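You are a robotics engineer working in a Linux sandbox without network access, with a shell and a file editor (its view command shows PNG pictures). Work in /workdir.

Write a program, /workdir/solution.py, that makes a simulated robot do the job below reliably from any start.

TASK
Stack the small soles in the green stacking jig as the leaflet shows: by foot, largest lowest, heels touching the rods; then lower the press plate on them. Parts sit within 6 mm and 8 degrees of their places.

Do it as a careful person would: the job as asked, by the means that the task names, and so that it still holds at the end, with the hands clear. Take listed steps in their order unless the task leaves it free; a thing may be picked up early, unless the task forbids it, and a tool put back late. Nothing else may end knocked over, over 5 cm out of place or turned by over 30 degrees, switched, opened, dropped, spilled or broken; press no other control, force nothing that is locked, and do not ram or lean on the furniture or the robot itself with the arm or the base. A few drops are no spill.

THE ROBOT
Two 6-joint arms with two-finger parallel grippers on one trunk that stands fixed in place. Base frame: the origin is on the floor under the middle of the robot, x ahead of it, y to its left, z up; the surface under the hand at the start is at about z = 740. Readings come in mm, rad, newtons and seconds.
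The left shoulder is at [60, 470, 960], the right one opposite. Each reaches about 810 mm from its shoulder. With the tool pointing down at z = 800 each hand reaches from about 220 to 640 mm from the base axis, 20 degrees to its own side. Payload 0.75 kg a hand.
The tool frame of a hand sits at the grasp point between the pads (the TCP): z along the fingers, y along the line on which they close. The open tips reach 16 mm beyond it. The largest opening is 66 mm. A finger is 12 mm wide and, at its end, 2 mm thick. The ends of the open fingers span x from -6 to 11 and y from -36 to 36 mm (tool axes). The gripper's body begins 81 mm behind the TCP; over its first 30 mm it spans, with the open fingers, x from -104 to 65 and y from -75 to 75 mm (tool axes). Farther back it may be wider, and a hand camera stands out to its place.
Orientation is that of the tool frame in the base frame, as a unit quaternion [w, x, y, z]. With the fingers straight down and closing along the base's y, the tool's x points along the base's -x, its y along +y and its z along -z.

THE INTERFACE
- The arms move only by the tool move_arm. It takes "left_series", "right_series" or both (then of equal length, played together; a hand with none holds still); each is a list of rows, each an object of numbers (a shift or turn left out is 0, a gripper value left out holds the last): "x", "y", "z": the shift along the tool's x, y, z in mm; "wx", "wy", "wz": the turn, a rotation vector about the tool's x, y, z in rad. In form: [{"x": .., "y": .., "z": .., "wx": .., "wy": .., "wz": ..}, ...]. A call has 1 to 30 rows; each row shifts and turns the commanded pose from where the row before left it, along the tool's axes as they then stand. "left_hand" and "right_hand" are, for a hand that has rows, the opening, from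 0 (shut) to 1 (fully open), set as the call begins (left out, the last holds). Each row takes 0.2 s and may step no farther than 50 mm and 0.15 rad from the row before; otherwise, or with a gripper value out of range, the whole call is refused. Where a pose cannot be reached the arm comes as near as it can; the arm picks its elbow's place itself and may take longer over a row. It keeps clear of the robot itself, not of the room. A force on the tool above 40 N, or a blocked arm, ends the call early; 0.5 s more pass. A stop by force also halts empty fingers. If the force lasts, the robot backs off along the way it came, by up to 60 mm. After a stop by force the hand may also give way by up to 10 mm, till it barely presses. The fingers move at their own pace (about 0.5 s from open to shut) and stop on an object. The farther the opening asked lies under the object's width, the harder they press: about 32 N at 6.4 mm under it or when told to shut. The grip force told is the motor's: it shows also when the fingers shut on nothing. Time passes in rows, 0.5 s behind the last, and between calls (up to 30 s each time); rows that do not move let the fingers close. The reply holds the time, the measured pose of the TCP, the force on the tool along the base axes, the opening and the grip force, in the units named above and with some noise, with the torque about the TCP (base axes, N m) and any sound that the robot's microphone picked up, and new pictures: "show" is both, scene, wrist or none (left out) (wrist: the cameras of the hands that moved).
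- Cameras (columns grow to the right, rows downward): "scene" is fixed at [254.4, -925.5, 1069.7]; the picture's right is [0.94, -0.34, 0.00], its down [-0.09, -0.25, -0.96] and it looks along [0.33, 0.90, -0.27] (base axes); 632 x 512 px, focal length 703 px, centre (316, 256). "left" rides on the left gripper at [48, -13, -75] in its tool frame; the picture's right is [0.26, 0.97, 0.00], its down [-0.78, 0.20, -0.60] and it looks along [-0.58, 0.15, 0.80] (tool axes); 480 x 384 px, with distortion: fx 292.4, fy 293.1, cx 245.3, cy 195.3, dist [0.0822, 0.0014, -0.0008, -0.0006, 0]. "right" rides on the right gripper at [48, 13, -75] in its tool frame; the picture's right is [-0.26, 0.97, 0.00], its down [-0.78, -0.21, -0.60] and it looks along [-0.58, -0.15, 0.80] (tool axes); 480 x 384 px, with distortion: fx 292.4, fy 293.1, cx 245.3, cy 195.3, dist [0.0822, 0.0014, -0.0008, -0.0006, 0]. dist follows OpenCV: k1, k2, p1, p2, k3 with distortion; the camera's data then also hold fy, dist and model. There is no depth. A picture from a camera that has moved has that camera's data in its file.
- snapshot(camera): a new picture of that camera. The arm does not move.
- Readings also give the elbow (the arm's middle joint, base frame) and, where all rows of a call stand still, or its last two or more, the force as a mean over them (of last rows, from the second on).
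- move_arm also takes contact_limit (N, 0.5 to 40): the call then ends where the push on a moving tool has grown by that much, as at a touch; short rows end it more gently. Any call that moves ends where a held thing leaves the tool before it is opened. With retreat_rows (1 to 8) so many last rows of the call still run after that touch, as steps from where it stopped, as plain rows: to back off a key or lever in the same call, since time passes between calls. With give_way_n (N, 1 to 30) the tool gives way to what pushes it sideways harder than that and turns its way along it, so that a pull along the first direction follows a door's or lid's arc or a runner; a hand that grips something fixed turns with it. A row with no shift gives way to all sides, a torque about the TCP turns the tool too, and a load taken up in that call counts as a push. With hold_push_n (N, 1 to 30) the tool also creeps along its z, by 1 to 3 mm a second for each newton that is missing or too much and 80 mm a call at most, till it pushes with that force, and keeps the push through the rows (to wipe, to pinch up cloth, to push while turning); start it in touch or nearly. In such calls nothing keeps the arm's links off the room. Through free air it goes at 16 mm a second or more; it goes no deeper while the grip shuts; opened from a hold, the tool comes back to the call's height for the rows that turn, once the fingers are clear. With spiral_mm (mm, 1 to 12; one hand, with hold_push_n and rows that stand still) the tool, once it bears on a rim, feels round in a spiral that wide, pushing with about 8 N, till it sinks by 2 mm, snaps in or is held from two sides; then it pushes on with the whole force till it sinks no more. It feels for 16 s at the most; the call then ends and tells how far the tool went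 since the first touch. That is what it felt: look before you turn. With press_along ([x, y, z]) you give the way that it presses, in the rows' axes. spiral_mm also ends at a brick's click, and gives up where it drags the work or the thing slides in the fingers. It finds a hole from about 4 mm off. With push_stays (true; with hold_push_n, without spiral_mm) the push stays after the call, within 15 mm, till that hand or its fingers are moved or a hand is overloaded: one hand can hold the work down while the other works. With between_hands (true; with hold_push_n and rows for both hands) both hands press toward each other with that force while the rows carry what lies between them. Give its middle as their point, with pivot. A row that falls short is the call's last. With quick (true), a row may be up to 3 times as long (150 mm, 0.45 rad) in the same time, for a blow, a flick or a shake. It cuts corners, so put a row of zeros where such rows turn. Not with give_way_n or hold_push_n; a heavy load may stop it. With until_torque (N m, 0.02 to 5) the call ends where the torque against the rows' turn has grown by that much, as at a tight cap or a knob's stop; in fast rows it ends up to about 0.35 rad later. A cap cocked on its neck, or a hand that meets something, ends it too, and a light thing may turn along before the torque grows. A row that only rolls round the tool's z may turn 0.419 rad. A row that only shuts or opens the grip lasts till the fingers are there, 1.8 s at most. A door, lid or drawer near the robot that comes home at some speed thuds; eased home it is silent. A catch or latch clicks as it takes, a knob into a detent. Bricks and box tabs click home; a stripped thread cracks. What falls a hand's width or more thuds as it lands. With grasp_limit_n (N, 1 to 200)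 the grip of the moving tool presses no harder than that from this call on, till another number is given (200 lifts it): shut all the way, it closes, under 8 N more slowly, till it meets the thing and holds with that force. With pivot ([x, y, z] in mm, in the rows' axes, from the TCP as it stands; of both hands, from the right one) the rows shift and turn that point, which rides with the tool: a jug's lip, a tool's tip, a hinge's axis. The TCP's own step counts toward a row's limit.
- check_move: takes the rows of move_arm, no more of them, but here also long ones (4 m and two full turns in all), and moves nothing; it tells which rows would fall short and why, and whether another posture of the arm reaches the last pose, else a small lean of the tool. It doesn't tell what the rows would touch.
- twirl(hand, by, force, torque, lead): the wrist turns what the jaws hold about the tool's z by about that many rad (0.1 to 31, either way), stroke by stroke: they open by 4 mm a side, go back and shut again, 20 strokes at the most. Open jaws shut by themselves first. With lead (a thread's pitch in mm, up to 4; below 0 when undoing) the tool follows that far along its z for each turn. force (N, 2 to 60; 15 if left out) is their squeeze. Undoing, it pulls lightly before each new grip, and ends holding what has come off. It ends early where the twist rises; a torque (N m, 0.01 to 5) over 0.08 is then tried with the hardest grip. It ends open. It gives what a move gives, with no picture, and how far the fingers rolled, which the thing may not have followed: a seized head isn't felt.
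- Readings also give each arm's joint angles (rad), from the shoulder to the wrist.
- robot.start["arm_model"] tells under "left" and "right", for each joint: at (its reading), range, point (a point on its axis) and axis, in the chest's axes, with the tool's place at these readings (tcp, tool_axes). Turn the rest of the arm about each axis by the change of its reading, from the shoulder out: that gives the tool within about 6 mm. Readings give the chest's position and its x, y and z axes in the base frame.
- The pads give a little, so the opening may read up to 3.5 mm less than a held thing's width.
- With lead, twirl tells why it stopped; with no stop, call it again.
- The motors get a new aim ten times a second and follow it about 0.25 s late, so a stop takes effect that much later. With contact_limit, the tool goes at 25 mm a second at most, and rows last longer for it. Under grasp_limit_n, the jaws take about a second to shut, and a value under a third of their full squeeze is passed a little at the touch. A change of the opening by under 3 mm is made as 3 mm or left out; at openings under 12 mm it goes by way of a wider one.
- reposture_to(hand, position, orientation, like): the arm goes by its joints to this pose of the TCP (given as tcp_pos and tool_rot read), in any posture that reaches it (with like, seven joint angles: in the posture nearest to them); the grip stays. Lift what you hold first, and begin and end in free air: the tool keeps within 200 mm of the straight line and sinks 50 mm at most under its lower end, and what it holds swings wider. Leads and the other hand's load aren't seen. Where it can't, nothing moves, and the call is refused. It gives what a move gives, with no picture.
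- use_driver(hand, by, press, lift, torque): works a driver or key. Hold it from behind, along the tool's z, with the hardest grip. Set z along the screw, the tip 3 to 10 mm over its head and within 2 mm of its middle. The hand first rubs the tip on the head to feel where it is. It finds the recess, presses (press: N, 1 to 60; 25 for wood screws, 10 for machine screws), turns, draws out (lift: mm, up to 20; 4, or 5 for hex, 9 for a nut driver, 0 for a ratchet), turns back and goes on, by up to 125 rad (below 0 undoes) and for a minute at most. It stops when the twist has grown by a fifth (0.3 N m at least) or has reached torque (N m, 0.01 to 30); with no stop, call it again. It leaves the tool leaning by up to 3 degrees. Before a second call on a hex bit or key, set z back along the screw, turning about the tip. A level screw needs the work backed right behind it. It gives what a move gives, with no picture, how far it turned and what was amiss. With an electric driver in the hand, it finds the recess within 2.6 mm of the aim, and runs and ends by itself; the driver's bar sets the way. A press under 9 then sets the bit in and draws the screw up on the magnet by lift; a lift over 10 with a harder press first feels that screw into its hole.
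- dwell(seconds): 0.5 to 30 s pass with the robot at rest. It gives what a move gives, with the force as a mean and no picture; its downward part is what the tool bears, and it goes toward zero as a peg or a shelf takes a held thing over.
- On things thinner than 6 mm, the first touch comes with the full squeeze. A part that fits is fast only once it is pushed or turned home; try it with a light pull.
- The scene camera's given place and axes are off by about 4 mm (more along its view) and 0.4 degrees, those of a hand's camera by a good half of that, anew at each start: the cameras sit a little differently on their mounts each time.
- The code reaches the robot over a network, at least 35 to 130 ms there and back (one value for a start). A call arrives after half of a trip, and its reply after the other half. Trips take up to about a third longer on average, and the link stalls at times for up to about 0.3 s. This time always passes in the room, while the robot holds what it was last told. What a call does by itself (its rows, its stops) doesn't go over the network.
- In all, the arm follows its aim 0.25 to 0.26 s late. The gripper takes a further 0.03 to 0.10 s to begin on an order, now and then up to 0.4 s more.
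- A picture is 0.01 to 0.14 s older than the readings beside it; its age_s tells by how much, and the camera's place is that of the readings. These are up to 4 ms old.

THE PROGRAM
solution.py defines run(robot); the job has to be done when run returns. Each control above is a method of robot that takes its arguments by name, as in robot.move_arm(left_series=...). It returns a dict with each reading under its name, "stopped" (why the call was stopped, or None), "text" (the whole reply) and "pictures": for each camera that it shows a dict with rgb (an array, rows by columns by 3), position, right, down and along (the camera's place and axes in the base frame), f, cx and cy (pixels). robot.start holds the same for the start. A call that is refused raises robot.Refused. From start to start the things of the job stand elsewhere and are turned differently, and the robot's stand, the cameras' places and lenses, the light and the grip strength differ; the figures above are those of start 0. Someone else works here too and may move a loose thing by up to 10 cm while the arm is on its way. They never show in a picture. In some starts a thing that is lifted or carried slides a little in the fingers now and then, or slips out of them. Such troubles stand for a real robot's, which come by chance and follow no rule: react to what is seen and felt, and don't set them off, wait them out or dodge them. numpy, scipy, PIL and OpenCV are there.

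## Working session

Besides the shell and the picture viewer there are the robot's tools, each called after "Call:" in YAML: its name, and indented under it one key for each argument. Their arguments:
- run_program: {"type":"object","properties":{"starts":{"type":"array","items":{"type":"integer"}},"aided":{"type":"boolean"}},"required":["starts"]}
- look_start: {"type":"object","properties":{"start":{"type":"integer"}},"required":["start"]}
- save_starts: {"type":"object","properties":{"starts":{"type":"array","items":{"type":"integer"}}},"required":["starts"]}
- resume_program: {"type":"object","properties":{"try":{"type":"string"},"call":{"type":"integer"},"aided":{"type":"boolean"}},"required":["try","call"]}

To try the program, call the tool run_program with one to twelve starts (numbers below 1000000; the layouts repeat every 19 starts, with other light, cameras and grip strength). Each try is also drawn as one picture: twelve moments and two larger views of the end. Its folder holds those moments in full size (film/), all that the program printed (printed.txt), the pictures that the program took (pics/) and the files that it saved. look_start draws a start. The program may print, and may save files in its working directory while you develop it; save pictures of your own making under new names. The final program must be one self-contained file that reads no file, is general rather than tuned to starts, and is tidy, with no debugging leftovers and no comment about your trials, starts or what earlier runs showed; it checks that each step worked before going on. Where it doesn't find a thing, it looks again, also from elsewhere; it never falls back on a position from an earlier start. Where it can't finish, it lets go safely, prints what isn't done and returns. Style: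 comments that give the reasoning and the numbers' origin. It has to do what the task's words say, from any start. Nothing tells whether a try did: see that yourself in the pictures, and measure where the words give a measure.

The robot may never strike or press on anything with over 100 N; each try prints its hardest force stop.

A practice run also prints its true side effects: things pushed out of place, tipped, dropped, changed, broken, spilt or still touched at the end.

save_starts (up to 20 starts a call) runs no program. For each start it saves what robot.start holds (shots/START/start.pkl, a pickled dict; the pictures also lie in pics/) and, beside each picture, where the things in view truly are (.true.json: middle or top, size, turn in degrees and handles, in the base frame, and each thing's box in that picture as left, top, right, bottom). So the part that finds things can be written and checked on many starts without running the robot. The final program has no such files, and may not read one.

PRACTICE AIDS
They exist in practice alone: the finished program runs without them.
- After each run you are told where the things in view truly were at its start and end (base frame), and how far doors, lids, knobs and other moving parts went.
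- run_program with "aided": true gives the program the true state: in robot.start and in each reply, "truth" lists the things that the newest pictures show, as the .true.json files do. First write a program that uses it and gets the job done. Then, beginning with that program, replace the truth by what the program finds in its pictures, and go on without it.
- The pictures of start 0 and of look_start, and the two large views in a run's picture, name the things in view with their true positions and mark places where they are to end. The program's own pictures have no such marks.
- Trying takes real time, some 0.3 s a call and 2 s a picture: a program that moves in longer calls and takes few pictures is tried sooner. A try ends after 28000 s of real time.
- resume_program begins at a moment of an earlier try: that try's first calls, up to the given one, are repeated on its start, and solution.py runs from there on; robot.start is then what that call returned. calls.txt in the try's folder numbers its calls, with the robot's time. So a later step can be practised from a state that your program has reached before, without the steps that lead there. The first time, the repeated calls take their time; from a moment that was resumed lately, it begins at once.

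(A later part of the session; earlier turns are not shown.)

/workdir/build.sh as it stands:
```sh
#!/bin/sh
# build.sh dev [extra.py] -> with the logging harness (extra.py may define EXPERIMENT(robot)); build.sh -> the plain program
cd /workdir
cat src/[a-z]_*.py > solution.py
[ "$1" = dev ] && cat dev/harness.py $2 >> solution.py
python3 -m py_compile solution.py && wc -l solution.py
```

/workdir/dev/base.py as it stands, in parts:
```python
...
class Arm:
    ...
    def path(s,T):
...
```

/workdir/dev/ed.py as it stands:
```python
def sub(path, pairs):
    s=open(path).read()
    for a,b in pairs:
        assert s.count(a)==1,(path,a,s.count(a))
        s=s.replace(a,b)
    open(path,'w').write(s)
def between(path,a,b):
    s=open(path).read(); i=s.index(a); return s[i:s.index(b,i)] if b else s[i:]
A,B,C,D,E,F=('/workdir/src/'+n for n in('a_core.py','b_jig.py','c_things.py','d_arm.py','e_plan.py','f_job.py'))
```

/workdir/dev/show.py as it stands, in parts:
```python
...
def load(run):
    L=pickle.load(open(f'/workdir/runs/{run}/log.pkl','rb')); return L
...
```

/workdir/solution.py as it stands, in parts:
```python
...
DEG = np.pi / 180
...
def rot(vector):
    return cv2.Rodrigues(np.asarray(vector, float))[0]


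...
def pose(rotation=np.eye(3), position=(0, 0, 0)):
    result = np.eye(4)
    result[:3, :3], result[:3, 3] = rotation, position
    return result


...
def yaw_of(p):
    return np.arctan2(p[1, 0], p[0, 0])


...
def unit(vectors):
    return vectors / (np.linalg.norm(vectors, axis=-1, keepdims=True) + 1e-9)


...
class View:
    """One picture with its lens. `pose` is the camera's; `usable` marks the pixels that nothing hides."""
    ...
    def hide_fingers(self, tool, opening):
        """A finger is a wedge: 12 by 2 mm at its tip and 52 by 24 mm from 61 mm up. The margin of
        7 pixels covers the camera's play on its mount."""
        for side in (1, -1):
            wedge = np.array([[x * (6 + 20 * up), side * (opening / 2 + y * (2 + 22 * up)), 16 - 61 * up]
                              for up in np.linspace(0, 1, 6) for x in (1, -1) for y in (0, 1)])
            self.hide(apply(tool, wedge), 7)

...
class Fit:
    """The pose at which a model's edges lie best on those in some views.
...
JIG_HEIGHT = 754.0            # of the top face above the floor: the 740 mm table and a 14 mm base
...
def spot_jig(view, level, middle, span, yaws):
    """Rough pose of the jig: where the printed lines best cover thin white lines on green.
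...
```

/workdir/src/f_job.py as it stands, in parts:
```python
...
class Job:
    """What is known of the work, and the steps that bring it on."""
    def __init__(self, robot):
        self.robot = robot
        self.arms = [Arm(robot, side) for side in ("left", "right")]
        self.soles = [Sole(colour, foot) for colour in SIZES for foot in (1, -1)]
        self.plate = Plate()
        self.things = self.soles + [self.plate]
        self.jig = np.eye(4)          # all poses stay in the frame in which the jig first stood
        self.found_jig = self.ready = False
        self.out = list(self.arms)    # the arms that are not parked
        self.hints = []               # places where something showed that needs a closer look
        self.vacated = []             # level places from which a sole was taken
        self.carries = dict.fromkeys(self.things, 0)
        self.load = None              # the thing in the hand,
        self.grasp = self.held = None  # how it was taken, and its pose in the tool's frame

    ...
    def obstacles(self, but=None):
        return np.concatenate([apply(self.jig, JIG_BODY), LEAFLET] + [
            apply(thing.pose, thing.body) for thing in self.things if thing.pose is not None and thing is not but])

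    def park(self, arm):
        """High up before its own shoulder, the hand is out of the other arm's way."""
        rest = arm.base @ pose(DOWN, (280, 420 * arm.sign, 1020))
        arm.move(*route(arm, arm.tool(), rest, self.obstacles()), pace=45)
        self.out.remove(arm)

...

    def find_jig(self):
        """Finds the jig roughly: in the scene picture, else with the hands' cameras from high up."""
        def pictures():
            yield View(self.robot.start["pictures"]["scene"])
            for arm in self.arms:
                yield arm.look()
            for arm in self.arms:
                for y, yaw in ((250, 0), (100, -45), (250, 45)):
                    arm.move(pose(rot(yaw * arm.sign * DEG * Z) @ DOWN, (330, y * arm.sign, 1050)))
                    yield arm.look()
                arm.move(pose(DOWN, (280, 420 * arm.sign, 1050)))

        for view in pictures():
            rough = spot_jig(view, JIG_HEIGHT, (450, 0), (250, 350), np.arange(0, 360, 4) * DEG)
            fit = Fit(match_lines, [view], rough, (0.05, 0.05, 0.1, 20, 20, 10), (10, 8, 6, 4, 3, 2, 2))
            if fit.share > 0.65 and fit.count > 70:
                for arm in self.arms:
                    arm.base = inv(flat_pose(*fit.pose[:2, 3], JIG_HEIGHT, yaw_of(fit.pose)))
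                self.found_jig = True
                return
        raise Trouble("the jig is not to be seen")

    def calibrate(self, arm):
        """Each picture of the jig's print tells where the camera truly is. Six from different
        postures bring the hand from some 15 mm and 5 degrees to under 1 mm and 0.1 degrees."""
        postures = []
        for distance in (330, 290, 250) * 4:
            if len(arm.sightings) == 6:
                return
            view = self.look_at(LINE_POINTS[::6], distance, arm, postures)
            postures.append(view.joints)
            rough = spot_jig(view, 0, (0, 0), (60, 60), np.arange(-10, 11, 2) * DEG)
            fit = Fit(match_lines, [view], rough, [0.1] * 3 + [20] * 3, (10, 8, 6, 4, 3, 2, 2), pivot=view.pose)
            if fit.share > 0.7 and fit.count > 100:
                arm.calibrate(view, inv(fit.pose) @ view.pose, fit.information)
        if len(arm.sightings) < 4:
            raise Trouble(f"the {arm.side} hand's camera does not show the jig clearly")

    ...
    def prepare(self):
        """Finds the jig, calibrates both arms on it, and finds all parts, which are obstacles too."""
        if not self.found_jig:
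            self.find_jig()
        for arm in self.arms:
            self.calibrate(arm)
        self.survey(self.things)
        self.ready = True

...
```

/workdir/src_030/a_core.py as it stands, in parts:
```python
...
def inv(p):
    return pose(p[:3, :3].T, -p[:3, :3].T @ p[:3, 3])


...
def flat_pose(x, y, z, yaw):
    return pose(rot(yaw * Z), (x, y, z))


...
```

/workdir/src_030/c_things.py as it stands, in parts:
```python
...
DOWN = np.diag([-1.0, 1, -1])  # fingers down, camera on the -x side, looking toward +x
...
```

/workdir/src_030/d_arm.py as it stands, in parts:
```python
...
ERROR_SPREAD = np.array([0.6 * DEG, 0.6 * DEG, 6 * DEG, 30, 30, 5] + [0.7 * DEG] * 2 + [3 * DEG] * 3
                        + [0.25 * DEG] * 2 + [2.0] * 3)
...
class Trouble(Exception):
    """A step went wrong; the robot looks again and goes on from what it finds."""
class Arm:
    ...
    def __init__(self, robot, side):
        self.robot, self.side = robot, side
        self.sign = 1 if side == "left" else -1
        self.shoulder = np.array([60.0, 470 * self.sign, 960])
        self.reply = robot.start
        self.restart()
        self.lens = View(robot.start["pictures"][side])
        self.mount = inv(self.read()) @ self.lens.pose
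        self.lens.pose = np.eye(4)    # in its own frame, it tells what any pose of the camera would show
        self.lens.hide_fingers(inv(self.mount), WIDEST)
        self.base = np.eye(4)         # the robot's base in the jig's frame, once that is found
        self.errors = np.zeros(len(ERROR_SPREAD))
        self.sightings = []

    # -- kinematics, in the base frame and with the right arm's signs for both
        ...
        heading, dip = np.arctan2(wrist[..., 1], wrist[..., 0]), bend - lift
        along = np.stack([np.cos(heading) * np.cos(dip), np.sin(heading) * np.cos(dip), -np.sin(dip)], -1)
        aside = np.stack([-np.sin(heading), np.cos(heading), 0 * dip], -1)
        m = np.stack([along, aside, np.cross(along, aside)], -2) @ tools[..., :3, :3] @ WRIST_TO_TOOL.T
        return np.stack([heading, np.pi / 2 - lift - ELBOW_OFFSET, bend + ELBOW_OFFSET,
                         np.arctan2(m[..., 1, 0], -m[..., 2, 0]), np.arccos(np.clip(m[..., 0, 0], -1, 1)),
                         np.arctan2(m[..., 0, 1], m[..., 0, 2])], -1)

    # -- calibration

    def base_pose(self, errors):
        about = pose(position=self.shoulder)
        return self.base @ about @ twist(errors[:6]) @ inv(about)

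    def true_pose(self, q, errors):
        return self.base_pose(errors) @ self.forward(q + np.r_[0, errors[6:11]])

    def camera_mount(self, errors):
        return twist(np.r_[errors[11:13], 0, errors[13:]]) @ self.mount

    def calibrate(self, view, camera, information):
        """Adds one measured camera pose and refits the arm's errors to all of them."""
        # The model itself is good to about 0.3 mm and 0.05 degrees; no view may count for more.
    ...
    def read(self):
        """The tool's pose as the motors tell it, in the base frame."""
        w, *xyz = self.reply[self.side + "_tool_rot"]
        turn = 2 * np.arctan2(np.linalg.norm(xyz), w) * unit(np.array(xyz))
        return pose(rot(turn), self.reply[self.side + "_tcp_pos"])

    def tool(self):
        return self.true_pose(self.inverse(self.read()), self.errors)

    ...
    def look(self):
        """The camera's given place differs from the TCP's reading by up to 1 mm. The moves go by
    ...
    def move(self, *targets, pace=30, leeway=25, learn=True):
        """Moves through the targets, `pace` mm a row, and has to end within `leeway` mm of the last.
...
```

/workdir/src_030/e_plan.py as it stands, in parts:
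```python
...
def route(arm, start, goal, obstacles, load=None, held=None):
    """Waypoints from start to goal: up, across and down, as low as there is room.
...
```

```bash
cd /workdir && cat > /tmp/j2.py <<'EOF'
import sys,pickle,json,glob,os
sys.path.insert(0,'/workdir')
from solution import *
np.set_printoptions(precision=0,suppress=True)
rows=[]
for d in sorted(glob.glob('shots/*/start.pkl'),key=lambda s:(int(s.split('/')[1])%19,int(s.split('/')[1]))):
    k=d.split('/')[1]
    st=pickle.load(open(d,'rb'))
    tj=None
    for cam in ('scene','left','right'):
        T=json.load(open(f'shots/{k}/pics/000_{cam}.true.json'))
        T=T if isinstance(T,list) else T.get('things',T)
        for t in T:
            if t['name']=='stacking jig': tj=t
    s=''
    for cam in ('scene','left','right'):
        v=View(st['pictures'][cam])
        if cam!='scene':
            w,*xyz=st[cam+'_tool_rot']; tool=pose(rot(2*np.arctan2(np.linalg.norm(xyz),w)*unit(np.array(xyz))),st[cam+'_tcp_pos']); v.hide_fingers(tool,66)
        rough = spot_jig(v, JIG_HEIGHT, (450, 0), (250, 350), np.arange(0, 360, 4) * DEG)
        fit = Fit(match_lines, [v], rough, (0.05, 0.05, 0.1, 20, 20, 10), (10, 8, 6, 4, 3, 2, 2))
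        ok=fit.share > 0.65 and fit.count > 70
        e=np.linalg.norm(fit.pose[:2,3]-tj['centre'][:2]) if tj else -1
        s+=' |%s d%4.0f n%3d s%.2f e%3.0f y%4.0f'%('OK' if ok else '--',np.linalg.norm(v.pose[:3,3]-fit.pose[:3,3]),fit.count,fit.share,e,yaw_of(fit.pose)/DEG)
    print('%2d %6s'%(int(k)%19,k),tj and tj['centre'][:2],tj and tj['yaw'],s)
EOF
python3 /tmp/j2.py
```

```text
 0      0 [540.0, -30.0] -90.0  |OK d 988 n204 s0.85 e  8 y   0 |OK d 431 n109 s0.91 e 20 y   1 |-- d 396 n 33 s0.80 e 21 y   5
 0    209 [540.0, -30.0] -90.0  |OK d1037 n219 s0.91 e  6 y  -0 |OK d 460 n 93 s0.96 e 19 y   1 |-- d 508 n 67 s0.96 e 22 y   4
 0    228 [540.0, -30.0] -90.0  |OK d1071 n211 s0.88 e  3 y   0 |OK d 420 n108 s0.90 e 15 y   1 |-- d 385 n 34 s0.27 e137 y -79
 0    247 [540.0, -30.0] -90.0  |OK d1048 n225 s0.94 e 13 y   0 |-- d 461 n 62 s0.97 e 14 y   0 |-- d 416 n 38 s0.84 e 13 y   5
 1      1 [490.0, 20.0] -90.0  |OK d1071 n223 s0.93 e  5 y  -0 |OK d 359 n 99 s0.76 e 18 y  -2 |-- d 501 n 56 s0.98 e 17 y  -2
 1    210 [490.0, 20.0] -90.0  |OK d 967 n220 s0.92 e  6 y   0 |OK d 377 n111 s0.80 e 16 y  -2 |-- d 395 n 39 s0.32 e121 y -88
 1    229 [490.0, 20.0] -90.0  |OK d1059 n221 s0.92 e  8 y  -0 |OK d 387 n 77 s0.94 e 17 y  -2 |-- d 437 n 38 s0.83 e 11 y  -2
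 1    248 [490.0, 20.0] -90.0  |OK d 978 n224 s0.93 e  3 y   0 |OK d 424 n129 s0.88 e 18 y  -1 |-- d 411 n 36 s0.30 e128 y -87
 2      2 [490.0, -30.0] -90.0  |OK d 969 n217 s0.90 e  6 y  -0 |OK d 461 n108 s0.94 e  5 y   0 |-- d 432 n 64 s0.89 e 13 y   0
 2    211 [490.0, -30.0] -90.0  |OK d 978 n222 s0.93 e  7 y   1 |-- d 343 n 47 s0.92 e  2 y   0 |-- d 426 n 28 s1.00 e  9 y  -0
 2    230 [490.0, -30.0] -90.0  |OK d 999 n224 s0.93 e  5 y   0 |OK d 464 n 99 s0.82 e  2 y   0 |OK d 497 n 73 s0.90 e 14 y   0
 2    249 [490.0, -30.0] -90.0  |OK d 996 n222 s0.93 e  9 y   0 |OK d 454 n 98 s0.82 e  4 y   0 |-- d 359 n 37 s0.23 e219 y  -6
 3      3 [540.0, 20.0] -90.0  |OK d 994 n221 s0.92 e  6 y   0 |OK d 487 n 75 s0.97 e 13 y   2 |-- d 452 n 56 s1.00 e 10 y  -2
 3    212 [540.0, 20.0] -90.0  |OK d 990 n224 s0.93 e  5 y   0 |OK d 447 n109 s0.84 e 18 y   2 |-- d 463 n 42 s1.00 e 11 y  -2
 3    231 [540.0, 20.0] -90.0  |OK d1112 n228 s0.95 e  7 y   0 |OK d 507 n155 s0.91 e 23 y   2 |-- d 430 n 51 s1.00 e 12 y  -2
 3    250 [540.0, 20.0] -90.0  |OK d1004 n219 s0.91 e  4 y   0 |OK d 450 n107 s0.91 e 16 y   2 |-- d 512 n 30 s0.61 e 25 y -87
 3   5000 [540.0, 20.0] -90.0  |OK d1094 n224 s0.93 e  5 y  -0 |OK d 377 n 87 s0.89 e 12 y   2 |-- d 465 n 33 s1.00 e 13 y  -2
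 4      4 [490.0, -80.0] -90.0  |OK d1388 n178 s0.74 e  7 y   0 |-- d 370 n 84 s0.62 e 35 y  -0 |OK d 441 n 89 s0.97 e 17 y   4
 4    213 [490.0, -80.0] -90.0  |OK d1030 n220 s0.92 e  3 y  -0 |OK d 411 n126 s0.89 e 21 y  -1 |OK d 437 n 77 s0.95 e 13 y   4
 4    232 [490.0, -80.0] -90.0  |OK d1034 n218 s0.91 e 11 y   0 |OK d 388 n121 s0.88 e 22 y  -1 |OK d 472 n 83 s0.85 e 22 y   4
 4    251 [490.0, -80.0] -90.0  |OK d1019 n219 s0.91 e  7 y   0 |OK d 388 n119 s0.89 e 21 y  -1 |-- d 462 n 37 s1.00 e 30 y   4
 4   5001 [490.0, -80.0] -90.0  |OK d1066 n222 s0.93 e  5 y  -0 |OK d 460 n 86 s0.91 e 27 y  -1 |OK d 435 n119 s0.88 e 11 y   4
 4 900015 [490.0, -80.0] -90.0  |OK d1394 n199 s0.83 e  9 y  -0 |OK d 423 n122 s0.90 e 23 y  -1 |OK d 478 n124 s0.91 e 10 y   4
 5      5 [540.0, 20.0] -90.0  |OK d 986 n220 s0.92 e  7 y   0 |OK d 496 n127 s0.88 e 28 y  -2 |-- d 445 n 44 s0.33 e108 y-100
 5    214 [540.0, 20.0] -90.0  |OK d 980 n210 s0.88 e 17 y   0 |OK d 431 n114 s0.83 e 24 y  -2 |-- d 475 n 43 s0.74 e 26 y -12
 5    233 [540.0, 20.0] -90.0  |OK d1010 n221 s0.92 e  7 y   0 |OK d 460 n 82 s0.91 e 30 y  -2 |-- d 466 n 37 s0.93 e 33 y  80
 5    252 [540.0, 20.0] -90.0  |OK d 987 n215 s0.90 e  3 y   0 |OK d 426 n114 s0.85 e 26 y  -2 |-- d 382 n 56 s0.51 e 93 y-100
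 5   5002 [540.0, 20.0] -90.0  |OK d 974 n216 s0.90 e  3 y  -0 |OK d 501 n116 s0.89 e 29 y  -2 |-- d 462 n 41 s0.89 e 28 y -89
 5 900016 [540.0, 20.0] -90.0  |OK d 995 n213 s0.89 e 13 y  -0 |-- d 458 n 44 s0.60 e 30 y-171 |-- d 456 n 35 s0.38 e144 y  80
 6      6 [540.0, 20.0] -90.0  |OK d1061 n223 s0.93 e  2 y   0 |OK d 392 n 93 s0.88 e 23 y  -1 |-- d 482 n 52 s0.37 e185 y  -2
 6    215 [540.0, 20.0] -90.0  |OK d1032 n222 s0.93 e  4 y   0 |-- d 445 n 63 s0.97 e 20 y  -0 |-- d 414 n 29 s0.43 e 95 y  92
 6    234 [540.0, 20.0] -90.0  |OK d1038 n224 s0.93 e 14 y   0 |-- d 451 n 51 s1.00 e 24 y  -1 |-- d 482 n 39 s0.78 e 38 y  82
 6    253 [540.0, 20.0] -90.0  |OK d1821 n177 s0.74 e 30 y   0 |OK d 396 n 95 s0.86 e 18 y  -1 |-- d 430 n 39 s0.62 e 34 y -88
 6   5003 [540.0, 20.0] -90.0  |OK d1050 n219 s0.91 e  7 y   0 |OK d 461 n 74 s0.97 e 25 y  -1 |-- d 431 n 49 s0.34 e156 y -89
 6 900017 [540.0, 20.0] -90.0  |OK d1012 n220 s0.92 e 14 y   1 |OK d 404 n 97 s0.82 e 25 y  -1 |-- d 325 n 35 s0.23 e104 y  89
 7      7 [490.0, 20.0] -90.0  |OK d1041 n221 s0.92 e 12 y   0 |OK d 414 n142 s0.87 e 18 y  -2 |-- d 463 n 61 s0.39 e106 y  -3
 7    216 [490.0, 20.0] -90.0  |OK d1033 n224 s0.93 e  4 y   0 |OK d 433 n104 s0.85 e 20 y  -2 |-- d 389 n 48 s0.89 e  9 y  -3
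 7    235 [490.0, 20.0] -90.0  |OK d1009 n220 s0.92 e 10 y  -0 |OK d 473 n162 s0.87 e 17 y  -2 |-- d 318 n 48 s0.33 e195 y-178
 7    254 [490.0, 20.0] -90.0  |OK d1002 n212 s0.88 e  6 y  -0 |OK d 388 n105 s0.89 e 19 y  -2 |-- d 353 n 41 s0.30 e111 y  -5
 7   5004 [490.0, 20.0] -90.0  |OK d1014 n221 s0.92 e  3 y   0 |OK d 391 n130 s0.83 e 15 y  -2 |-- d 462 n 56 s0.89 e 13 y  -3
 7 900018 [490.0, 20.0] -90.0  |OK d1011 n222 s0.93 e  3 y   0 |OK d 401 n138 s0.85 e 21 y  -3 |-- d 446 n 21 s1.00 e  4 y  -5
 8      8 [440.0, 120.0] -90.0  |OK d 999 n214 s0.89 e  9 y   0 |OK d 419 n149 s1.00 e 27 y   1 |OK d 434 n 80 s0.95 e 23 y   2
 8    103 [440.0, 120.0] -90.0  |OK d2809 n169 s0.70 e 69 y -37 |OK d 406 n136 s0.97 e 22 y   1 |-- d 370 n 54 s0.37 e124 y   1
 8    217 [440.0, 120.0] -90.0  |OK d1412 n195 s0.81 e  9 y  -0 |OK d 374 n144 s0.98 e 21 y   1 |-- d 373 n 49 s0.36 e123 y   2
 8    236 [440.0, 120.0] -90.0  |OK d1041 n222 s0.93 e  7 y   0 |OK d 413 n159 s0.98 e 21 y   1 |-- d 412 n 45 s0.87 e 18 y   3
 8    255 [440.0, 120.0] -90.0  |OK d1044 n217 s0.90 e  6 y  -0 |OK d 384 n119 s0.98 e 23 y   1 |-- d 358 n 51 s0.30 e126 y   1
 8   5005 [440.0, 120.0] -90.0  |OK d1052 n224 s0.93 e  7 y  -0 |OK d 355 n146 s0.95 e 20 y   1 |OK d 407 n102 s0.96 e 28 y   2
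 8 900019 [440.0, 120.0] -90.0  |OK d1042 n215 s0.90 e 12 y  -0 |OK d 379 n 73 s1.00 e 22 y   2 |OK d 418 n 78 s0.95 e 23 y   2
 9      9 [490.0, 70.0] -90.0  |OK d1329 n224 s0.93 e  4 y   0 |OK d 416 n169 s0.88 e  7 y   1 |-- d 381 n 38 s0.30 e 94 y -95
 9    218 [490.0, 70.0] -90.0  |OK d 955 n212 s0.88 e  5 y  -0 |OK d 417 n111 s0.83 e 12 y   1 |-- d 454 n 46 s0.90 e  6 y  -1
 9    237 [490.0, 70.0] -90.0  |OK d 998 n222 s0.93 e  7 y   0 |OK d 470 n124 s0.88 e 14 y   1 |-- d 468 n 46 s0.90 e  6 y  -1
 9    256 [490.0, 70.0] -90.0  |OK d 986 n223 s0.93 e  5 y  -0 |OK d 395 n118 s0.89 e 13 y   1 |-- d 491 n 37 s0.82 e 17 y 176
 9   5006 [490.0, 70.0] -90.0  |OK d 957 n221 s0.92 e  7 y  -0 |OK d 467 n160 s0.89 e 11 y   1 |-- d 378 n 32 s0.30 e 96 y -95
10     10 [540.0, 70.0] -90.0  |OK d 986 n216 s0.90 e  9 y  -0 |OK d 446 n 91 s0.93 e  3 y  -3 |-- d 457 n 31 s0.26 e 75 y-160
10    200 [540.0, 70.0] -90.0  |OK d1361 n224 s0.93 e  6 y   0 |OK d 452 n 76 s0.89 e  2 y  -2 |-- d 532 n 51 s1.00 e 14 y   2
10    219 [540.0, 70.0] -90.0  |OK d1341 n217 s0.90 e  7 y   0 |OK d 387 n 75 s0.94 e  2 y  -3 |-- d 444 n 33 s0.28 e 70 y-162
10    238 [540.0, 70.0] -90.0  |OK d1019 n219 s0.91 e 12 y  -0 |OK d 410 n 84 s0.90 e  3 y  -3 |-- d 450 n 41 s0.17 e168 y-161
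10    257 [540.0, 70.0] -90.0  |OK d 991 n214 s0.89 e 13 y   0 |OK d 496 n111 s0.93 e  6 y  -2 |-- d 525 n 42 s0.18 e333 y  96
10   5007 [540.0, 70.0] -90.0  |OK d1009 n222 s0.93 e  9 y   0 |OK d 357 n119 s0.90 e  3 y  -3 |-- d 493 n 41 s0.18 e306 y  93
11     11 [490.0, 20.0] -90.0  |OK d1428 n193 s0.80 e 13 y  -0 |OK d 485 n 85 s0.94 e 32 y  -0 |OK d 450 n 76 s0.90 e  9 y  -6
11    201 [490.0, 20.0] -90.0  |OK d1422 n214 s0.89 e  6 y   0 |-- d 413 n 48 s0.91 e 22 y   1 |-- d 423 n 41 s0.85 e 11 y  -6
11    220 [490.0, 20.0] -90.0  |OK d1074 n223 s0.93 e 13 y  -0 |OK d 429 n 82 s0.87 e 22 y   1 |OK d 419 n 76 s0.86 e 11 y  -6
11    239 [490.0, 20.0] -90.0  |OK d1059 n222 s0.93 e  6 y   0 |-- d 400 n 50 s0.89 e 23 y   1 |-- d 431 n 38 s0.95 e 14 y  -7
11    258 [490.0, 20.0] -90.0  |OK d1068 n223 s0.93 e  9 y  -0 |OK d 420 n 96 s0.84 e 25 y   0 |OK d 470 n 99 s0.90 e 28 y  -4
11   5008 [490.0, 20.0] -90.0  |OK d1072 n216 s0.90 e  3 y   0 |OK d 393 n 76 s0.88 e 24 y   0 |-- d 341 n 26 s0.28 e123 y -18
12     12 [440.0, 120.0] -90.0  |OK d1009 n218 s0.91 e 12 y  -0 |OK d 362 n154 s0.93 e  7 y   0 |-- d 391 n 40 s0.89 e 18 y   2
12    202 [440.0, 120.0] -90.0  |OK d1351 n203 s0.85 e 14 y   0 |OK d 422 n148 s0.96 e 10 y   0 |-- d 395 n 65 s0.96 e 20 y   3
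12    221 [440.0, 120.0] -90.0  |OK d 991 n219 s0.91 e  6 y  -0 |OK d 346 n149 s0.94 e 11 y   1 |-- d 424 n 43 s0.91 e 17 y   2
12    240 [440.0, 120.0] -90.0  |OK d 986 n213 s0.89 e 11 y   0 |OK d 407 n190 s0.92 e 15 y   0 |-- d 412 n 70 s0.97 e 21 y   3
12    259 [440.0, 120.0] -90.0  |OK d1003 n218 s0.91 e  4 y   0 |OK d 383 n100 s1.00 e  7 y   1 |-- d 369 n 52 s0.91 e 17 y   3
12   5009 [440.0, 120.0] -90.0  |OK d 998 n218 s0.91 e 10 y  -0 |OK d 364 n146 s0.95 e  6 y   1 |OK d 491 n 71 s0.92 e 20 y   3
13     13 [490.0, 20.0] -90.0  |OK d 967 n224 s0.93 e  9 y   0 |OK d 445 n133 s0.86 e 19 y   0 |-- d 416 n 45 s0.87 e 12 y  -3
13    203 [490.0, 20.0] -90.0  |OK d1026 n220 s0.92 e 10 y   0 |OK d 336 n 91 s0.96 e  5 y   2 |-- d 439 n 71 s0.49 e111 y  -1
13    222 [490.0, 20.0] -90.0  |OK d 981 n220 s0.92 e  9 y  -0 |OK d 338 n 90 s0.95 e  7 y   1 |-- d 433 n 66 s0.45 e106 y  -4
13    241 [490.0, 20.0] -90.0  |OK d1389 n220 s0.92 e  8 y   0 |OK d 474 n102 s0.79 e 18 y   0 |-- d 464 n 47 s0.87 e 22 y  -3
14     14 [490.0, -30.0] -90.0  |OK d1015 n209 s0.87 e  3 y   0 |OK d 409 n111 s0.87 e 16 y  -2 |-- d 416 n 20 s0.40 e111 y-174
14    204 [490.0, -30.0] -90.0  |OK d1373 n215 s0.90 e  2 y   0 |OK d 419 n 89 s0.92 e 16 y  -1 |-- d 392 n 68 s0.38 e139 y   3
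14    223 [490.0, -30.0] -90.0  |OK d1019 n213 s0.89 e  3 y   0 |OK d 460 n107 s0.84 e 17 y  -1 |OK d 479 n 91 s0.88 e 17 y   3
14    242 [490.0, -30.0] -90.0  |OK d1362 n208 s0.87 e  6 y   0 |OK d 477 n 84 s0.95 e 20 y  -1 |-- d 324 n 39 s0.29 e120 y -89
14  70010 [490.0, -30.0] -90.0  |OK d1372 n218 s0.91 e 11 y   0 |OK d 409 n105 s0.87 e 16 y  -1 |OK d 486 n 72 s0.90 e 22 y   3
15     15 [440.0, 20.0] -90.0  |OK d 987 n216 s0.90 e  6 y   0 |OK d 381 n134 s0.91 e  6 y  -1 |-- d 343 n 16 s0.22 e126 y  -8
15    205 [440.0, 20.0] -90.0  |OK d1001 n213 s0.89 e  8 y   0 |OK d 445 n143 s0.86 e 12 y  -1 |-- d 364 n 25 s0.36 e 72 y-178
15    224 [440.0, 20.0] -90.0  |-- d1764 n150 s0.62 e  4 y   0 |OK d 382 n136 s0.89 e  8 y  -1 |-- d 405 n 46 s1.00 e  6 y   2
15    243 [440.0, 20.0] -90.0  |OK d1337 n195 s0.81 e  7 y   0 |OK d 454 n128 s0.86 e  7 y  -1 |-- d 431 n 32 s1.00 e  2 y   2
15  70011 [440.0, 20.0] -90.0  |OK d 967 n221 s0.92 e  6 y   0 |OK d 380 n128 s0.90 e  6 y  -1 |-- d 437 n 51 s1.00 e  8 y   2
16     16 [540.0, -30.0] -90.0  |OK d1353 n220 s0.92 e 12 y   0 |OK d 488 n111 s0.87 e 10 y  -3 |-- d 380 n 36 s0.39 e187 y -97
16    206 [540.0, -30.0] -90.0  |OK d 985 n220 s0.92 e  3 y  -0 |OK d 419 n102 s0.85 e  2 y  -3 |-- d 366 n 33 s0.57 e 94 y -99
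16    225 [540.0, -30.0] -90.0  |OK d1329 n215 s0.90 e  3 y   0 |-- d 401 n 67 s0.97 e  6 y  -3 |-- d 445 n 51 s0.21 e326 y  86
16    244 [540.0, -30.0] -90.0  |OK d1336 n215 s0.90 e  2 y  -0 |OK d 427 n 80 s0.96 e  4 y  -3 |-- d 415 n 39 s0.50 e 58 y -89
16  70012 [540.0, -30.0] -90.0  |OK d 964 n212 s0.88 e 10 y   0 |OK d 429 n116 s0.94 e  7 y  -3 |-- d 419 n 23 s0.22 e110 y 147
17     17 [490.0, 20.0] -90.0  |OK d1083 n225 s0.94 e 11 y  -0 |OK d 471 n119 s0.84 e 38 y   0 |-- d 419 n 57 s0.88 e 14 y   1
17    207 [490.0, 20.0] -90.0  |OK d1044 n219 s0.91 e  7 y  -0 |-- d 451 n112 s0.47 e 84 y  -0 |OK d 433 n 72 s0.89 e 13 y   1
17    226 [490.0, 20.0] -90.0  |OK d1081 n220 s0.92 e  3 y  -0 |OK d 406 n109 s0.84 e 31 y   1 |-- d 398 n 40 s0.83 e 10 y   1
17    245 [490.0, 20.0] -90.0  |OK d1076 n223 s0.93 e  6 y   0 |OK d 379 n103 s0.90 e 28 y   2 |-- d 379 n 38 s0.83 e 11 y   1
17  70013 [490.0, 20.0] -90.0  |OK d1088 n221 s0.92 e  4 y  -0 |OK d 461 n 94 s0.87 e 41 y   0 |-- d 452 n 44 s0.38 e 84 y -99
18     18 [490.0, 20.0] -90.0  |OK d 976 n223 s0.93 e  3 y  -0 |OK d 479 n116 s0.88 e  6 y   1 |-- d 492 n 54 s0.86 e 11 y  -0
18    208 [490.0, 20.0] -90.0  |OK d1340 n224 s0.93 e  9 y   0 |OK d 396 n156 s0.87 e  5 y   1 |-- d 403 n 37 s0.33 e133 y  85
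18    227 [490.0, 20.0] -90.0  |OK d 983 n224 s0.93 e 10 y   0 |OK d 375 n129 s0.91 e  4 y   1 |-- d 438 n 53 s0.88 e 10 y  -0
18    246 [490.0, 20.0] -90.0  |OK d 964 n213 s0.89 e  3 y   0 |OK d 403 n129 s0.84 e  6 y   1 |-- d 432 n 50 s0.85 e  8 y   0
18  70014 [490.0, 20.0] -90.0  |OK d1327 n208 s0.87 e  8 y  -0 |OK d 420 n137 s0.88 e  5 y   1 |-- d 391 n 35 s0.32 e109 y 168
```

```bash
cd /workdir && cat > /tmp/ed3.py <<'EOF'
exec(open('/workdir/dev/ed.py').read())
sub(D, [
("""        self.base = np.eye(4)         # the robot's base in the jig's frame, once that is found
        self.errors = np.zeros(len(ERROR_SPREAD))
        self.sightings = []
""",
"""        self.rest = pose(DOWN, (280, 420 * self.sign, 1020))   # in the base frame; out of the other arm's way
        self.set_base(np.eye(4))
"""),
("""    # -- calibration

""",
"""    # -- calibration

    def set_base(self, base):
        \"\"\"Begins the calibration anew, from this rough pose of the robot's base in the jig's frame.\"\"\"
        self.base, self.errors, self.sightings = base, np.zeros(len(ERROR_SPREAD)), []

"""),
])
sub(F, [
("""        self.found_jig = self.ready = False
""",
"""        self.scene = [View(robot.start["pictures"]["scene"])]   # until it has been used
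        self.ready = False
"""),
("""        \"\"\"High up before its own shoulder, the hand is out of the other arm's way.\"\"\"
        rest = arm.base @ pose(DOWN, (280, 420 * arm.sign, 1020))
        arm.move(*route(arm, arm.tool(), rest, self.obstacles()), pace=45)
""",
"""        arm.move(*route(arm, arm.tool(), arm.base @ arm.rest, self.obstacles()), pace=45)
"""),
(between(F, '    def find_jig(self):', '    def calibrate(self, arm):'),
"""    def find_jig(self):
        \"\"\"Finds the jig roughly. The scene camera is mounted most truly, so its picture comes first,
        but only once; then the hands look from where they are, and from high over the table's edge.\"\"\"
        def pictures():
            while self.scene:
                yield self.scene.pop()
            for arm in self.arms:
                yield arm.look()
            for arm in self.arms:
                arm.move(arm.rest)
            for arm in self.arms:
                for y, yaw in ((250, 0), (100, -45), (250, 45)):
                    arm.move(pose(rot(yaw * arm.sign * DEG * Z) @ DOWN, (330, y * arm.sign, 1050)))
                    yield arm.look()
                arm.move(arm.rest)

        self.out = list(self.arms)
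        for arm in self.arms:
            arm.set_base(np.eye(4))
        for view in pictures():
            rough = spot_jig(view, JIG_HEIGHT, (450, 0), (250, 350), np.arange(0, 360, 4) * DEG)
            fit = Fit(match_lines, [view], rough, (0.05, 0.05, 0.1, 20, 20, 10), (10, 8, 6, 4, 3, 2, 2))
            # Where a pixel is wider than the lines' 2 mm, they run together and any pose seems to fit.
            pixel = np.linalg.norm(view.pose[:3, 3] - fit.pose[:3, 3]) / view.focal[0]
            if fit.share > 0.7 and fit.count > 70 and pixel < 2.1:
                for arm in self.arms:
                    arm.set_base(inv(flat_pose(*fit.pose[:2, 3], JIG_HEIGHT, yaw_of(fit.pose))))
                return
        raise Trouble("the jig is not to be seen")

"""),
("""            rough = spot_jig(view, 0, (0, 0), (60, 60), np.arange(-10, 11, 2) * DEG)
""",
"""            # Where the other hand found the jig, both hands' errors add up.
            rough = spot_jig(view, 0, (0, 0), (90, 90), np.arange(-16, 17, 2) * DEG)
"""),
("""        if not self.found_jig:
            self.find_jig()
""",
"""        self.find_jig()
"""),
])
EOF
python3 /tmp/ed3.py && ./build.sh && awk 'length>120{print FILENAME":"FNR": "length}' src/*.py
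cat > dev/noscene.py <<'EOF'


def EXPERIMENT(robot):
    job = Job(robot)
    seed = int(abs(robot.start['left_tcp_pos'][0]) * 10)
    job.scene = []
    if seed % 2:   # also refuse the first two looks, so that the moving search is used
        real = spot_jig; count = [0]
        def spoiled(view, level, middle, span, yaws):
            count[0] += 1
            return flat_pose(300, 300, level, 1.0) if count[0] <= 2 + 3 * (seed % 4 == 3) else real(view, level, middle, span, yaws)
        globals()['spot_jig'] = spoiled
    job.prepare()
    print('mode', seed % 4, 'sightings', [len(a.sightings) for a in job.arms], 'missing', [t.name for t in job.things if t.pose is None])
    for a in job.arms: print(np.round(a.errors[:3] / DEG, 1), np.round(a.errors[3:6]), np.round(a.errors[6:13] / DEG, 1))
    j = _truth['stacking jig']
    print('max err', max(np.linalg.norm(t.pose[:2, 3] - (np.array(_truth[t.name]['centre'][:2]) - j['centre'][:2])) for t in job.soles).round(1))
EOF
./build.sh dev dev/noscene.py
```

```text
1576 solution.py
1710 solution.py
```

Call:
run_program:
  starts: [103,70013,201,900016]
  aided: true

```text
start 103: the program ran to its end; ended at 100 s after 52 calls; force stops 0; side effects: none; picture: runs/037_start103/film.png
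truly, at the start (base frame, mm): red-dot right sole middle [415.0, 542.0, 758.0], turned 86.0 degrees; yellow-dot left sole middle [489.0, 419.0, 758.0], turned 111.0 degrees; green-dot right sole middle [452.0, 322.0, 758.0], turned -92.0 degrees; blue-dot left sole middle [348.0, 420.0, 758.0], turned -4.0 degrees; green-dot left sole middle [462.0, -87.0, 758.0], turned -83.0 degrees; yellow-dot right sole middle [487.0, -172.0, 758.0], turned -80.0 degrees; red-dot left sole middle [483.0, -264.0, 758.0], turned -88.0 degrees; blue-dot right sole middle [280.0, 370.0, 758.0], turned 179.0 degrees; press plate middle [318.0, -187.0, 773.0], turned -85.0 degrees; press plate board middle [417.0, -179.0, 748.0], turned -85.0 degrees; stacking jig middle [440.0, 120.0, 796.0], turned -90.0 degrees; sole board middle [400.0, 410.0, 744.0], turned -90.0 degrees; stacking leaflet middle [705.0, 136.0, 873.0], turned -88.0 degrees
truly, at the end (base frame, mm): red-dot right sole middle [415.0, 542.0, 758.0], turned 86.0 degrees; yellow-dot left sole middle [489.0, 419.0, 758.0], turned 111.0 degrees; green-dot right sole middle [452.0, 322.0, 758.0], turned -92.0 degrees; blue-dot left sole middle [348.0, 420.0, 758.0], turned -4.0 degrees; green-dot left sole middle [462.0, -87.0, 758.0], turned -83.0 degrees; yellow-dot right sole middle [487.0, -172.0, 758.0], turned -80.0 degrees; red-dot left sole middle [483.0, -264.0, 758.0], turned -88.0 degrees; blue-dot right sole middle [280.0, 370.0, 758.0], turned 179.0 degrees; press plate middle [318.0, -187.0, 773.0], turned -85.0 degrees; sole board middle [400.0, 410.0, 744.0], turned -90.0 degrees; press plate board middle [417.0, -179.0, 748.0], turned -85.0 degrees; stacking jig middle [440.0, 120.0, 796.0], turned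 -90.0 degrees
mode 1 sightings [6, 6] missing []
[ 0.  -0.2 -0.3] [-32. -20.  -1.] [ 0.3  0.1  4.4 -1.7 -0.6  0.1  0.2]
[0.3 0.1 0. ] [-12. -22.  -1.] [ 0.1 -0.2  4.1 -1.7  1.5  0.1 -0.2]
max err 1.9
calls 52 sim 100 real 43

start 70013: the program ran to its end; ended at 84 s after 45 calls; force stops 0; side effects: none; picture: runs/037_start70013/film.png
truly, at the start (base frame, mm): red-dot right sole middle [526.0, 437.0, 758.0], turned -14.0 degrees; yellow-dot left sole middle [534.0, 295.0, 758.0], turned -100.0 degrees; green-dot right sole middle [507.0, 210.0, 758.0], turned -98.0 degrees; blue-dot left sole middle [414.0, 318.0, 758.0], turned -10.0 degrees; green-dot left sole middle [515.0, -179.0, 758.0], turned -86.0 degrees; yellow-dot right sole middle [535.0, -266.0, 758.0], turned -83.0 degrees; red-dot left sole middle [540.0, -374.0, 758.0], turned 63.0 degrees; blue-dot right sole middle [307.0, 292.0, 757.0], turned -3.0 degrees; press plate middle [365.0, -271.0, 773.0], turned -88.0 degrees; press plate board middle [465.0, -268.0, 748.0], turned -88.0 degrees; stacking jig middle [490.0, 20.0, 796.0], turned -90.0 degrees; sole board middle [464.0, 302.0, 744.0], turned -96.0 degrees
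truly, at the end (base frame, mm): red-dot right sole middle [526.0, 437.0, 758.0], turned -14.0 degrees; yellow-dot left sole middle [534.0, 295.0, 758.0], turned -100.0 degrees; green-dot right sole middle [507.0, 210.0, 758.0], turned -98.0 degrees; blue-dot left sole middle [414.0, 318.0, 758.0], turned -10.0 degrees; green-dot left sole middle [515.0, -179.0, 758.0], turned -86.0 degrees; yellow-dot right sole middle [535.0, -266.0, 758.0], turned -83.0 degrees; red-dot left sole middle [540.0, -374.0, 758.0], turned 63.0 degrees; blue-dot right sole middle [307.0, 292.0, 757.0], turned -3.0 degrees; press plate middle [365.0, -271.0, 773.0], turned -88.0 degrees; sole board middle [464.0, 302.0, 744.0], turned -96.0 degrees; press plate board middle [465.0, -268.0, 748.0], turned -88.0 degrees; stacking jig middle [490.0, 20.0, 796.0], turned -90.0 degrees
mode 0 sightings [6, 6] missing []
[-0.   0.  -0.9] [-20. -38.   0.] [ 0.3 -0.   4.7  2.3 -0.4 -0.2  0.2]
[0.3 0.1 0.2] [-16. -34.  -1.] [ 0.3 -0.3  0.2  1.8  0.4  0.   0.1]
max err 2.4
calls 45 sim 84 real 37

start 201: the program ran to its end; ended at 101 s after 56 calls; force stops 0; side effects: none; picture: runs/037_start201/film.png
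truly, at the start (base frame, mm): red-dot right sole middle [482.0, 448.0, 758.0], turned 2.0 degrees; yellow-dot left sole middle [530.0, 310.0, 758.0], turned -91.0 degrees; green-dot right sole middle [516.0, 222.0, 758.0], turned -89.0 degrees; blue-dot left sole middle [408.0, 315.0, 758.0], turned -1.0 degrees; green-dot left sole middle [509.0, -186.0, 758.0], turned -92.0 degrees; yellow-dot right sole middle [520.0, -275.0, 758.0], turned -89.0 degrees; red-dot left sole middle [504.0, -388.0, 758.0], turned -62.0 degrees; blue-dot right sole middle [342.0, 262.0, 758.0], turned -178.0 degrees; press plate middle [316.0, -109.0, 765.0], turned -98.0 degrees; press plate board middle [450.0, -270.0, 748.0], turned -94.0 degrees; sole board middle [460.0, 307.0, 744.0], turned -87.0 degrees; stacking jig middle [490.0, 20.0, 796.0], turned -90.0 degrees; stacking leaflet middle [741.0, 65.0, 873.0], turned -89.0 degrees
truly, at the end (base frame, mm): red-dot right sole middle [482.0, 448.0, 758.0], turned 2.0 degrees; yellow-dot left sole middle [530.0, 310.0, 758.0], turned -91.0 degrees; green-dot right sole middle [516.0, 222.0, 758.0], turned -89.0 degrees; blue-dot left sole middle [408.0, 315.0, 758.0], turned -1.0 degrees; green-dot left sole middle [509.0, -186.0, 758.0], turned -92.0 degrees; yellow-dot right sole middle [520.0, -275.0, 758.0], turned -89.0 degrees; red-dot left sole middle [504.0, -388.0, 758.0], turned -62.0 degrees; blue-dot right sole middle [342.0, 262.0, 758.0], turned -178.0 degrees; press plate middle [316.0, -109.0, 765.0], turned -98.0 degrees; sole board middle [460.0, 307.0, 744.0], turned -87.0 degrees; press plate board middle [450.0, -270.0, 748.0], turned -94.0 degrees
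mode 2 sightings [6, 6] missing []
[ 0.1 -0.1 -1.1] [-12. -21.   0.] [ 0.2  0.1  3.5  1.4 -0.7 -0.  -0.3]
[0.1 0.1 1. ] [-19. -17.  -1.] [ 0.1  0.  -3.3 -0.6 -4.7  0.1  0.1]
max err 1.3
calls 56 sim 101 real 47

start 900016: the program ran to its end; ended at 119 s after 59 calls; force stops 0; side effects: none; picture: runs/037_start900016/film.png
truly, at the start (base frame, mm): red-dot right sole middle [563.0, 402.0, 758.0], turned -88.0 degrees; yellow-dot left sole middle [573.0, 311.0, 758.0], turned -95.0 degrees; green-dot right sole middle [553.0, 224.0, 758.0], turned -93.0 degrees; blue-dot left sole middle [452.0, 324.0, 758.0], turned -5.0 degrees; green-dot left sole middle [559.0, -178.0, 758.0], turned -94.0 degrees; yellow-dot right sole middle [568.0, -266.0, 758.0], turned -91.0 degrees; red-dot left sole middle [547.0, -355.0, 758.0], turned -99.0 degrees; blue-dot right sole middle [383.0, 275.0, 758.0], turned 178.0 degrees; press plate middle [388.0, -310.0, 772.0], turned 99.0 degrees; stacking jig middle [540.0, 20.0, 796.0], turned -90.0 degrees; sole board middle [503.0, 313.0, 744.0], turned -91.0 degrees; press plate board middle [498.0, -260.0, 748.0], turned -96.0 degrees
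truly, at the end (base frame, mm): red-dot right sole middle [563.0, 402.0, 758.0], turned -88.0 degrees; yellow-dot left sole middle [573.0, 311.0, 758.0], turned -95.0 degrees; green-dot right sole middle [553.0, 224.0, 758.0], turned -93.0 degrees; blue-dot left sole middle [452.0, 324.0, 758.0], turned -5.0 degrees; green-dot left sole middle [559.0, -178.0, 758.0], turned -94.0 degrees; yellow-dot right sole middle [568.0, -266.0, 758.0], turned -91.0 degrees; red-dot left sole middle [547.0, -355.0, 758.0], turned -99.0 degrees; blue-dot right sole middle [383.0, 275.0, 758.0], turned 178.0 degrees; press plate middle [388.0, -310.0, 772.0], turned 99.0 degrees; sole board middle [503.0, 313.0, 744.0], turned -91.0 degrees; press plate board middle [498.0, -260.0, 748.0], turned -96.0 degrees; stacking jig middle [540.0, 20.0, 796.0], turned -90.0 degrees; stacking leaflet middle [801.0, 2.0, 873.0], turned -88.0 degrees
mode 3 sightings [6, 6] missing []
[ 0.5 -0.3 -3.8] [ 0. 32.  2.] [ 0.1 -0.   2.9  0.  -2.7 -0.2 -0.1]
[-0.6 -0.5 -0.9] [-44.  39.   2.] [ 0.4  0.3 -5.9 -0.1 -1.5 -0.  -0.1]
max err 1.9
calls 59 sim 119 real 49
```

```bash
cd /workdir && ./build.sh dev && rm -rf src_038 && cp -r src src_038
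```

```text
1693 solution.py
```

Call:
run_program:
  starts: [103,105,109]
  aided: true

```text
start 103: the program ran to its end; ended at 809 s after 497 calls; force stops 0; side effects: none; picture: runs/038_start103/film.png
truly, at the start (base frame, mm): red-dot right sole middle [415.0, 542.0, 758.0], turned 86.0 degrees; yellow-dot left sole middle [489.0, 419.0, 758.0], turned 111.0 degrees; green-dot right sole middle [452.0, 322.0, 758.0], turned -92.0 degrees; blue-dot left sole middle [348.0, 420.0, 758.0], turned -4.0 degrees; green-dot left sole middle [462.0, -87.0, 758.0], turned -83.0 degrees; yellow-dot right sole middle [487.0, -172.0, 758.0], turned -80.0 degrees; red-dot left sole middle [483.0, -264.0, 758.0], turned -88.0 degrees; blue-dot right sole middle [280.0, 370.0, 758.0], turned 179.0 degrees; press plate middle [318.0, -187.0, 773.0], turned -85.0 degrees; press plate board middle [417.0, -179.0, 748.0], turned -85.0 degrees; stacking jig middle [440.0, 120.0, 796.0], turned -90.0 degrees; sole board middle [400.0, 410.0, 744.0], turned -90.0 degrees; stacking leaflet middle [705.0, 136.0, 873.0], turned -88.0 degrees
truly, at the end (base frame, mm): red-dot right sole middle [432.0, 68.0, 782.0], turned -88.0 degrees; yellow-dot left sole middle [414.0, 173.0, 820.0], turned -91.0 degrees; green-dot right sole middle [439.0, 67.0, 763.0], turned -88.0 degrees; blue-dot left sole middle [424.0, 174.0, 801.0], turned -90.0 degrees; green-dot left sole middle [438.0, 174.0, 763.0], turned -90.0 degrees; yellow-dot right sole middle [416.0, 67.0, 820.0], turned -90.0 degrees; red-dot left sole middle [432.0, 173.0, 782.0], turned -90.0 degrees; blue-dot right sole middle [424.0, 67.0, 801.0], turned -89.0 degrees; press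 plate middle [386.0, 121.0, 847.0], turned -90.0 degrees; sole board middle [400.0, 410.0, 744.0], turned -90.0 degrees; press plate board middle [417.0, -179.0, 748.0], turned -85.0 degrees; stacking jig middle [440.0, 120.0, 796.0], turned -90.0 degrees
The soles are stacked and the press plate lies on them.
calls 497 sim 809 real 377

start 105: the program ran to its end; ended at 1069 s after 657 calls; force stops 0; side effects: none; picture: runs/038_start105/film.png
truly, at the start (base frame, mm): red-dot right sole middle [559.0, 442.0, 758.0], turned -88.0 degrees; yellow-dot left sole middle [570.0, 351.0, 758.0], turned -95.0 degrees; green-dot right sole middle [551.0, 264.0, 758.0], turned -93.0 degrees; blue-dot left sole middle [448.0, 363.0, 758.0], turned -5.0 degrees; green-dot left sole middle [559.0, -137.0, 758.0], turned -86.0 degrees; yellow-dot right sole middle [580.0, -224.0, 758.0], turned -83.0 degrees; red-dot left sole middle [571.0, -315.0, 758.0], turned -91.0 degrees; blue-dot right sole middle [326.0, 293.0, 754.0], turned -179.0 degrees; press plate middle [362.0, -99.0, 766.0], turned 94.0 degrees; stacking jig middle [540.0, 70.0, 796.0], turned -90.0 degrees; sole board middle [500.0, 352.0, 744.0], turned -91.0 degrees
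truly, at the end (base frame, mm): red-dot right sole middle [531.0, 16.0, 782.0], turned -90.0 degrees; yellow-dot left sole middle [515.0, 124.0, 820.0], turned -90.0 degrees; green-dot right sole middle [541.0, 17.0, 763.0], turned -89.0 degrees; blue-dot left sole middle [526.0, 122.0, 801.0], turned -94.0 degrees; green-dot left sole middle [540.0, 121.0, 763.0], turned -90.0 degrees; yellow-dot right sole middle [514.0, 17.0, 820.0], turned -89.0 degrees; red-dot left sole middle [531.0, 124.0, 782.0], turned -89.0 degrees; blue-dot right sole middle [524.0, 16.0, 801.0], turned -90.0 degrees; press plate middle [486.0, 69.0, 847.0], turned -90.0 degrees; sole board middle [500.0, 352.0, 744.0], turned -91.0 degrees; press plate board middle [510.0, -227.0, 748.0], turned -88.0 degrees
the green-dot left sole is no longer where it was
the left arm stopped: stopped in row 29 (left hand): the held thing left the tool; the commanded pose is now the measured one
the left arm has no free way
The soles are stacked and the press plate lies on them.
calls 657 sim 1069 real 498

start 109: the program ran to its end; ended at 976 s after 610 calls; force stops 0; side effects: none; picture: runs/038_start109/film.png
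truly, at the start (base frame, mm): red-dot right sole middle [508.0, 351.0, 758.0], turned -87.0 degrees; yellow-dot left sole middle [520.0, 260.0, 758.0], turned -94.0 degrees; green-dot right sole middle [502.0, 173.0, 758.0], turned -92.0 degrees; blue-dot left sole middle [398.0, 270.0, 758.0], turned -4.0 degrees; green-dot left sole middle [512.0, -216.0, 758.0], turned 87.0 degrees; yellow-dot right sole middle [522.0, -318.0, 758.0], turned -83.0 degrees; red-dot left sole middle [509.0, -439.0, 758.0], turned -104.0 degrees; blue-dot right sole middle [330.0, 220.0, 758.0], turned 179.0 degrees; press plate middle [351.0, -323.0, 773.0], turned -88.0 degrees; sole board middle [450.0, 260.0, 744.0], turned -90.0 degrees; stacking jig middle [490.0, -30.0, 796.0], turned -90.0 degrees; press plate board middle [452.0, -320.0, 748.0], turned -88.0 degrees
truly, at the end (base frame, mm): red-dot right sole middle [481.0, -85.0, 782.0], turned -91.0 degrees; yellow-dot left sole middle [465.0, 24.0, 820.0], turned -90.0 degrees; green-dot right sole middle [488.0, -82.0, 763.0], turned -88.0 degrees; blue-dot left sole middle [474.0, 22.0, 801.0], turned -92.0 degrees; green-dot left sole middle [490.0, 23.0, 763.0], turned -91.0 degrees; yellow-dot right sole middle [467.0, -84.0, 820.0], turned -89.0 degrees; red-dot left sole middle [482.0, 23.0, 782.0], turned -90.0 degrees; blue-dot right sole middle [475.0, -82.0, 801.0], turned -89.0 degrees; press plate middle [434.0, -30.0, 847.0], turned -90.0 degrees; press plate board middle [452.0, -320.0, 748.0], turned -88.0 degrees; sole board middle [450.0, 260.0, 744.0], turned -90.0 degrees
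the right arm stopped: stopped in row 9 (right hand): the held thing left the tool; the commanded pose is now the measured one
The soles are stacked and the press plate lies on them.
calls 610 sim 976 real 446
```

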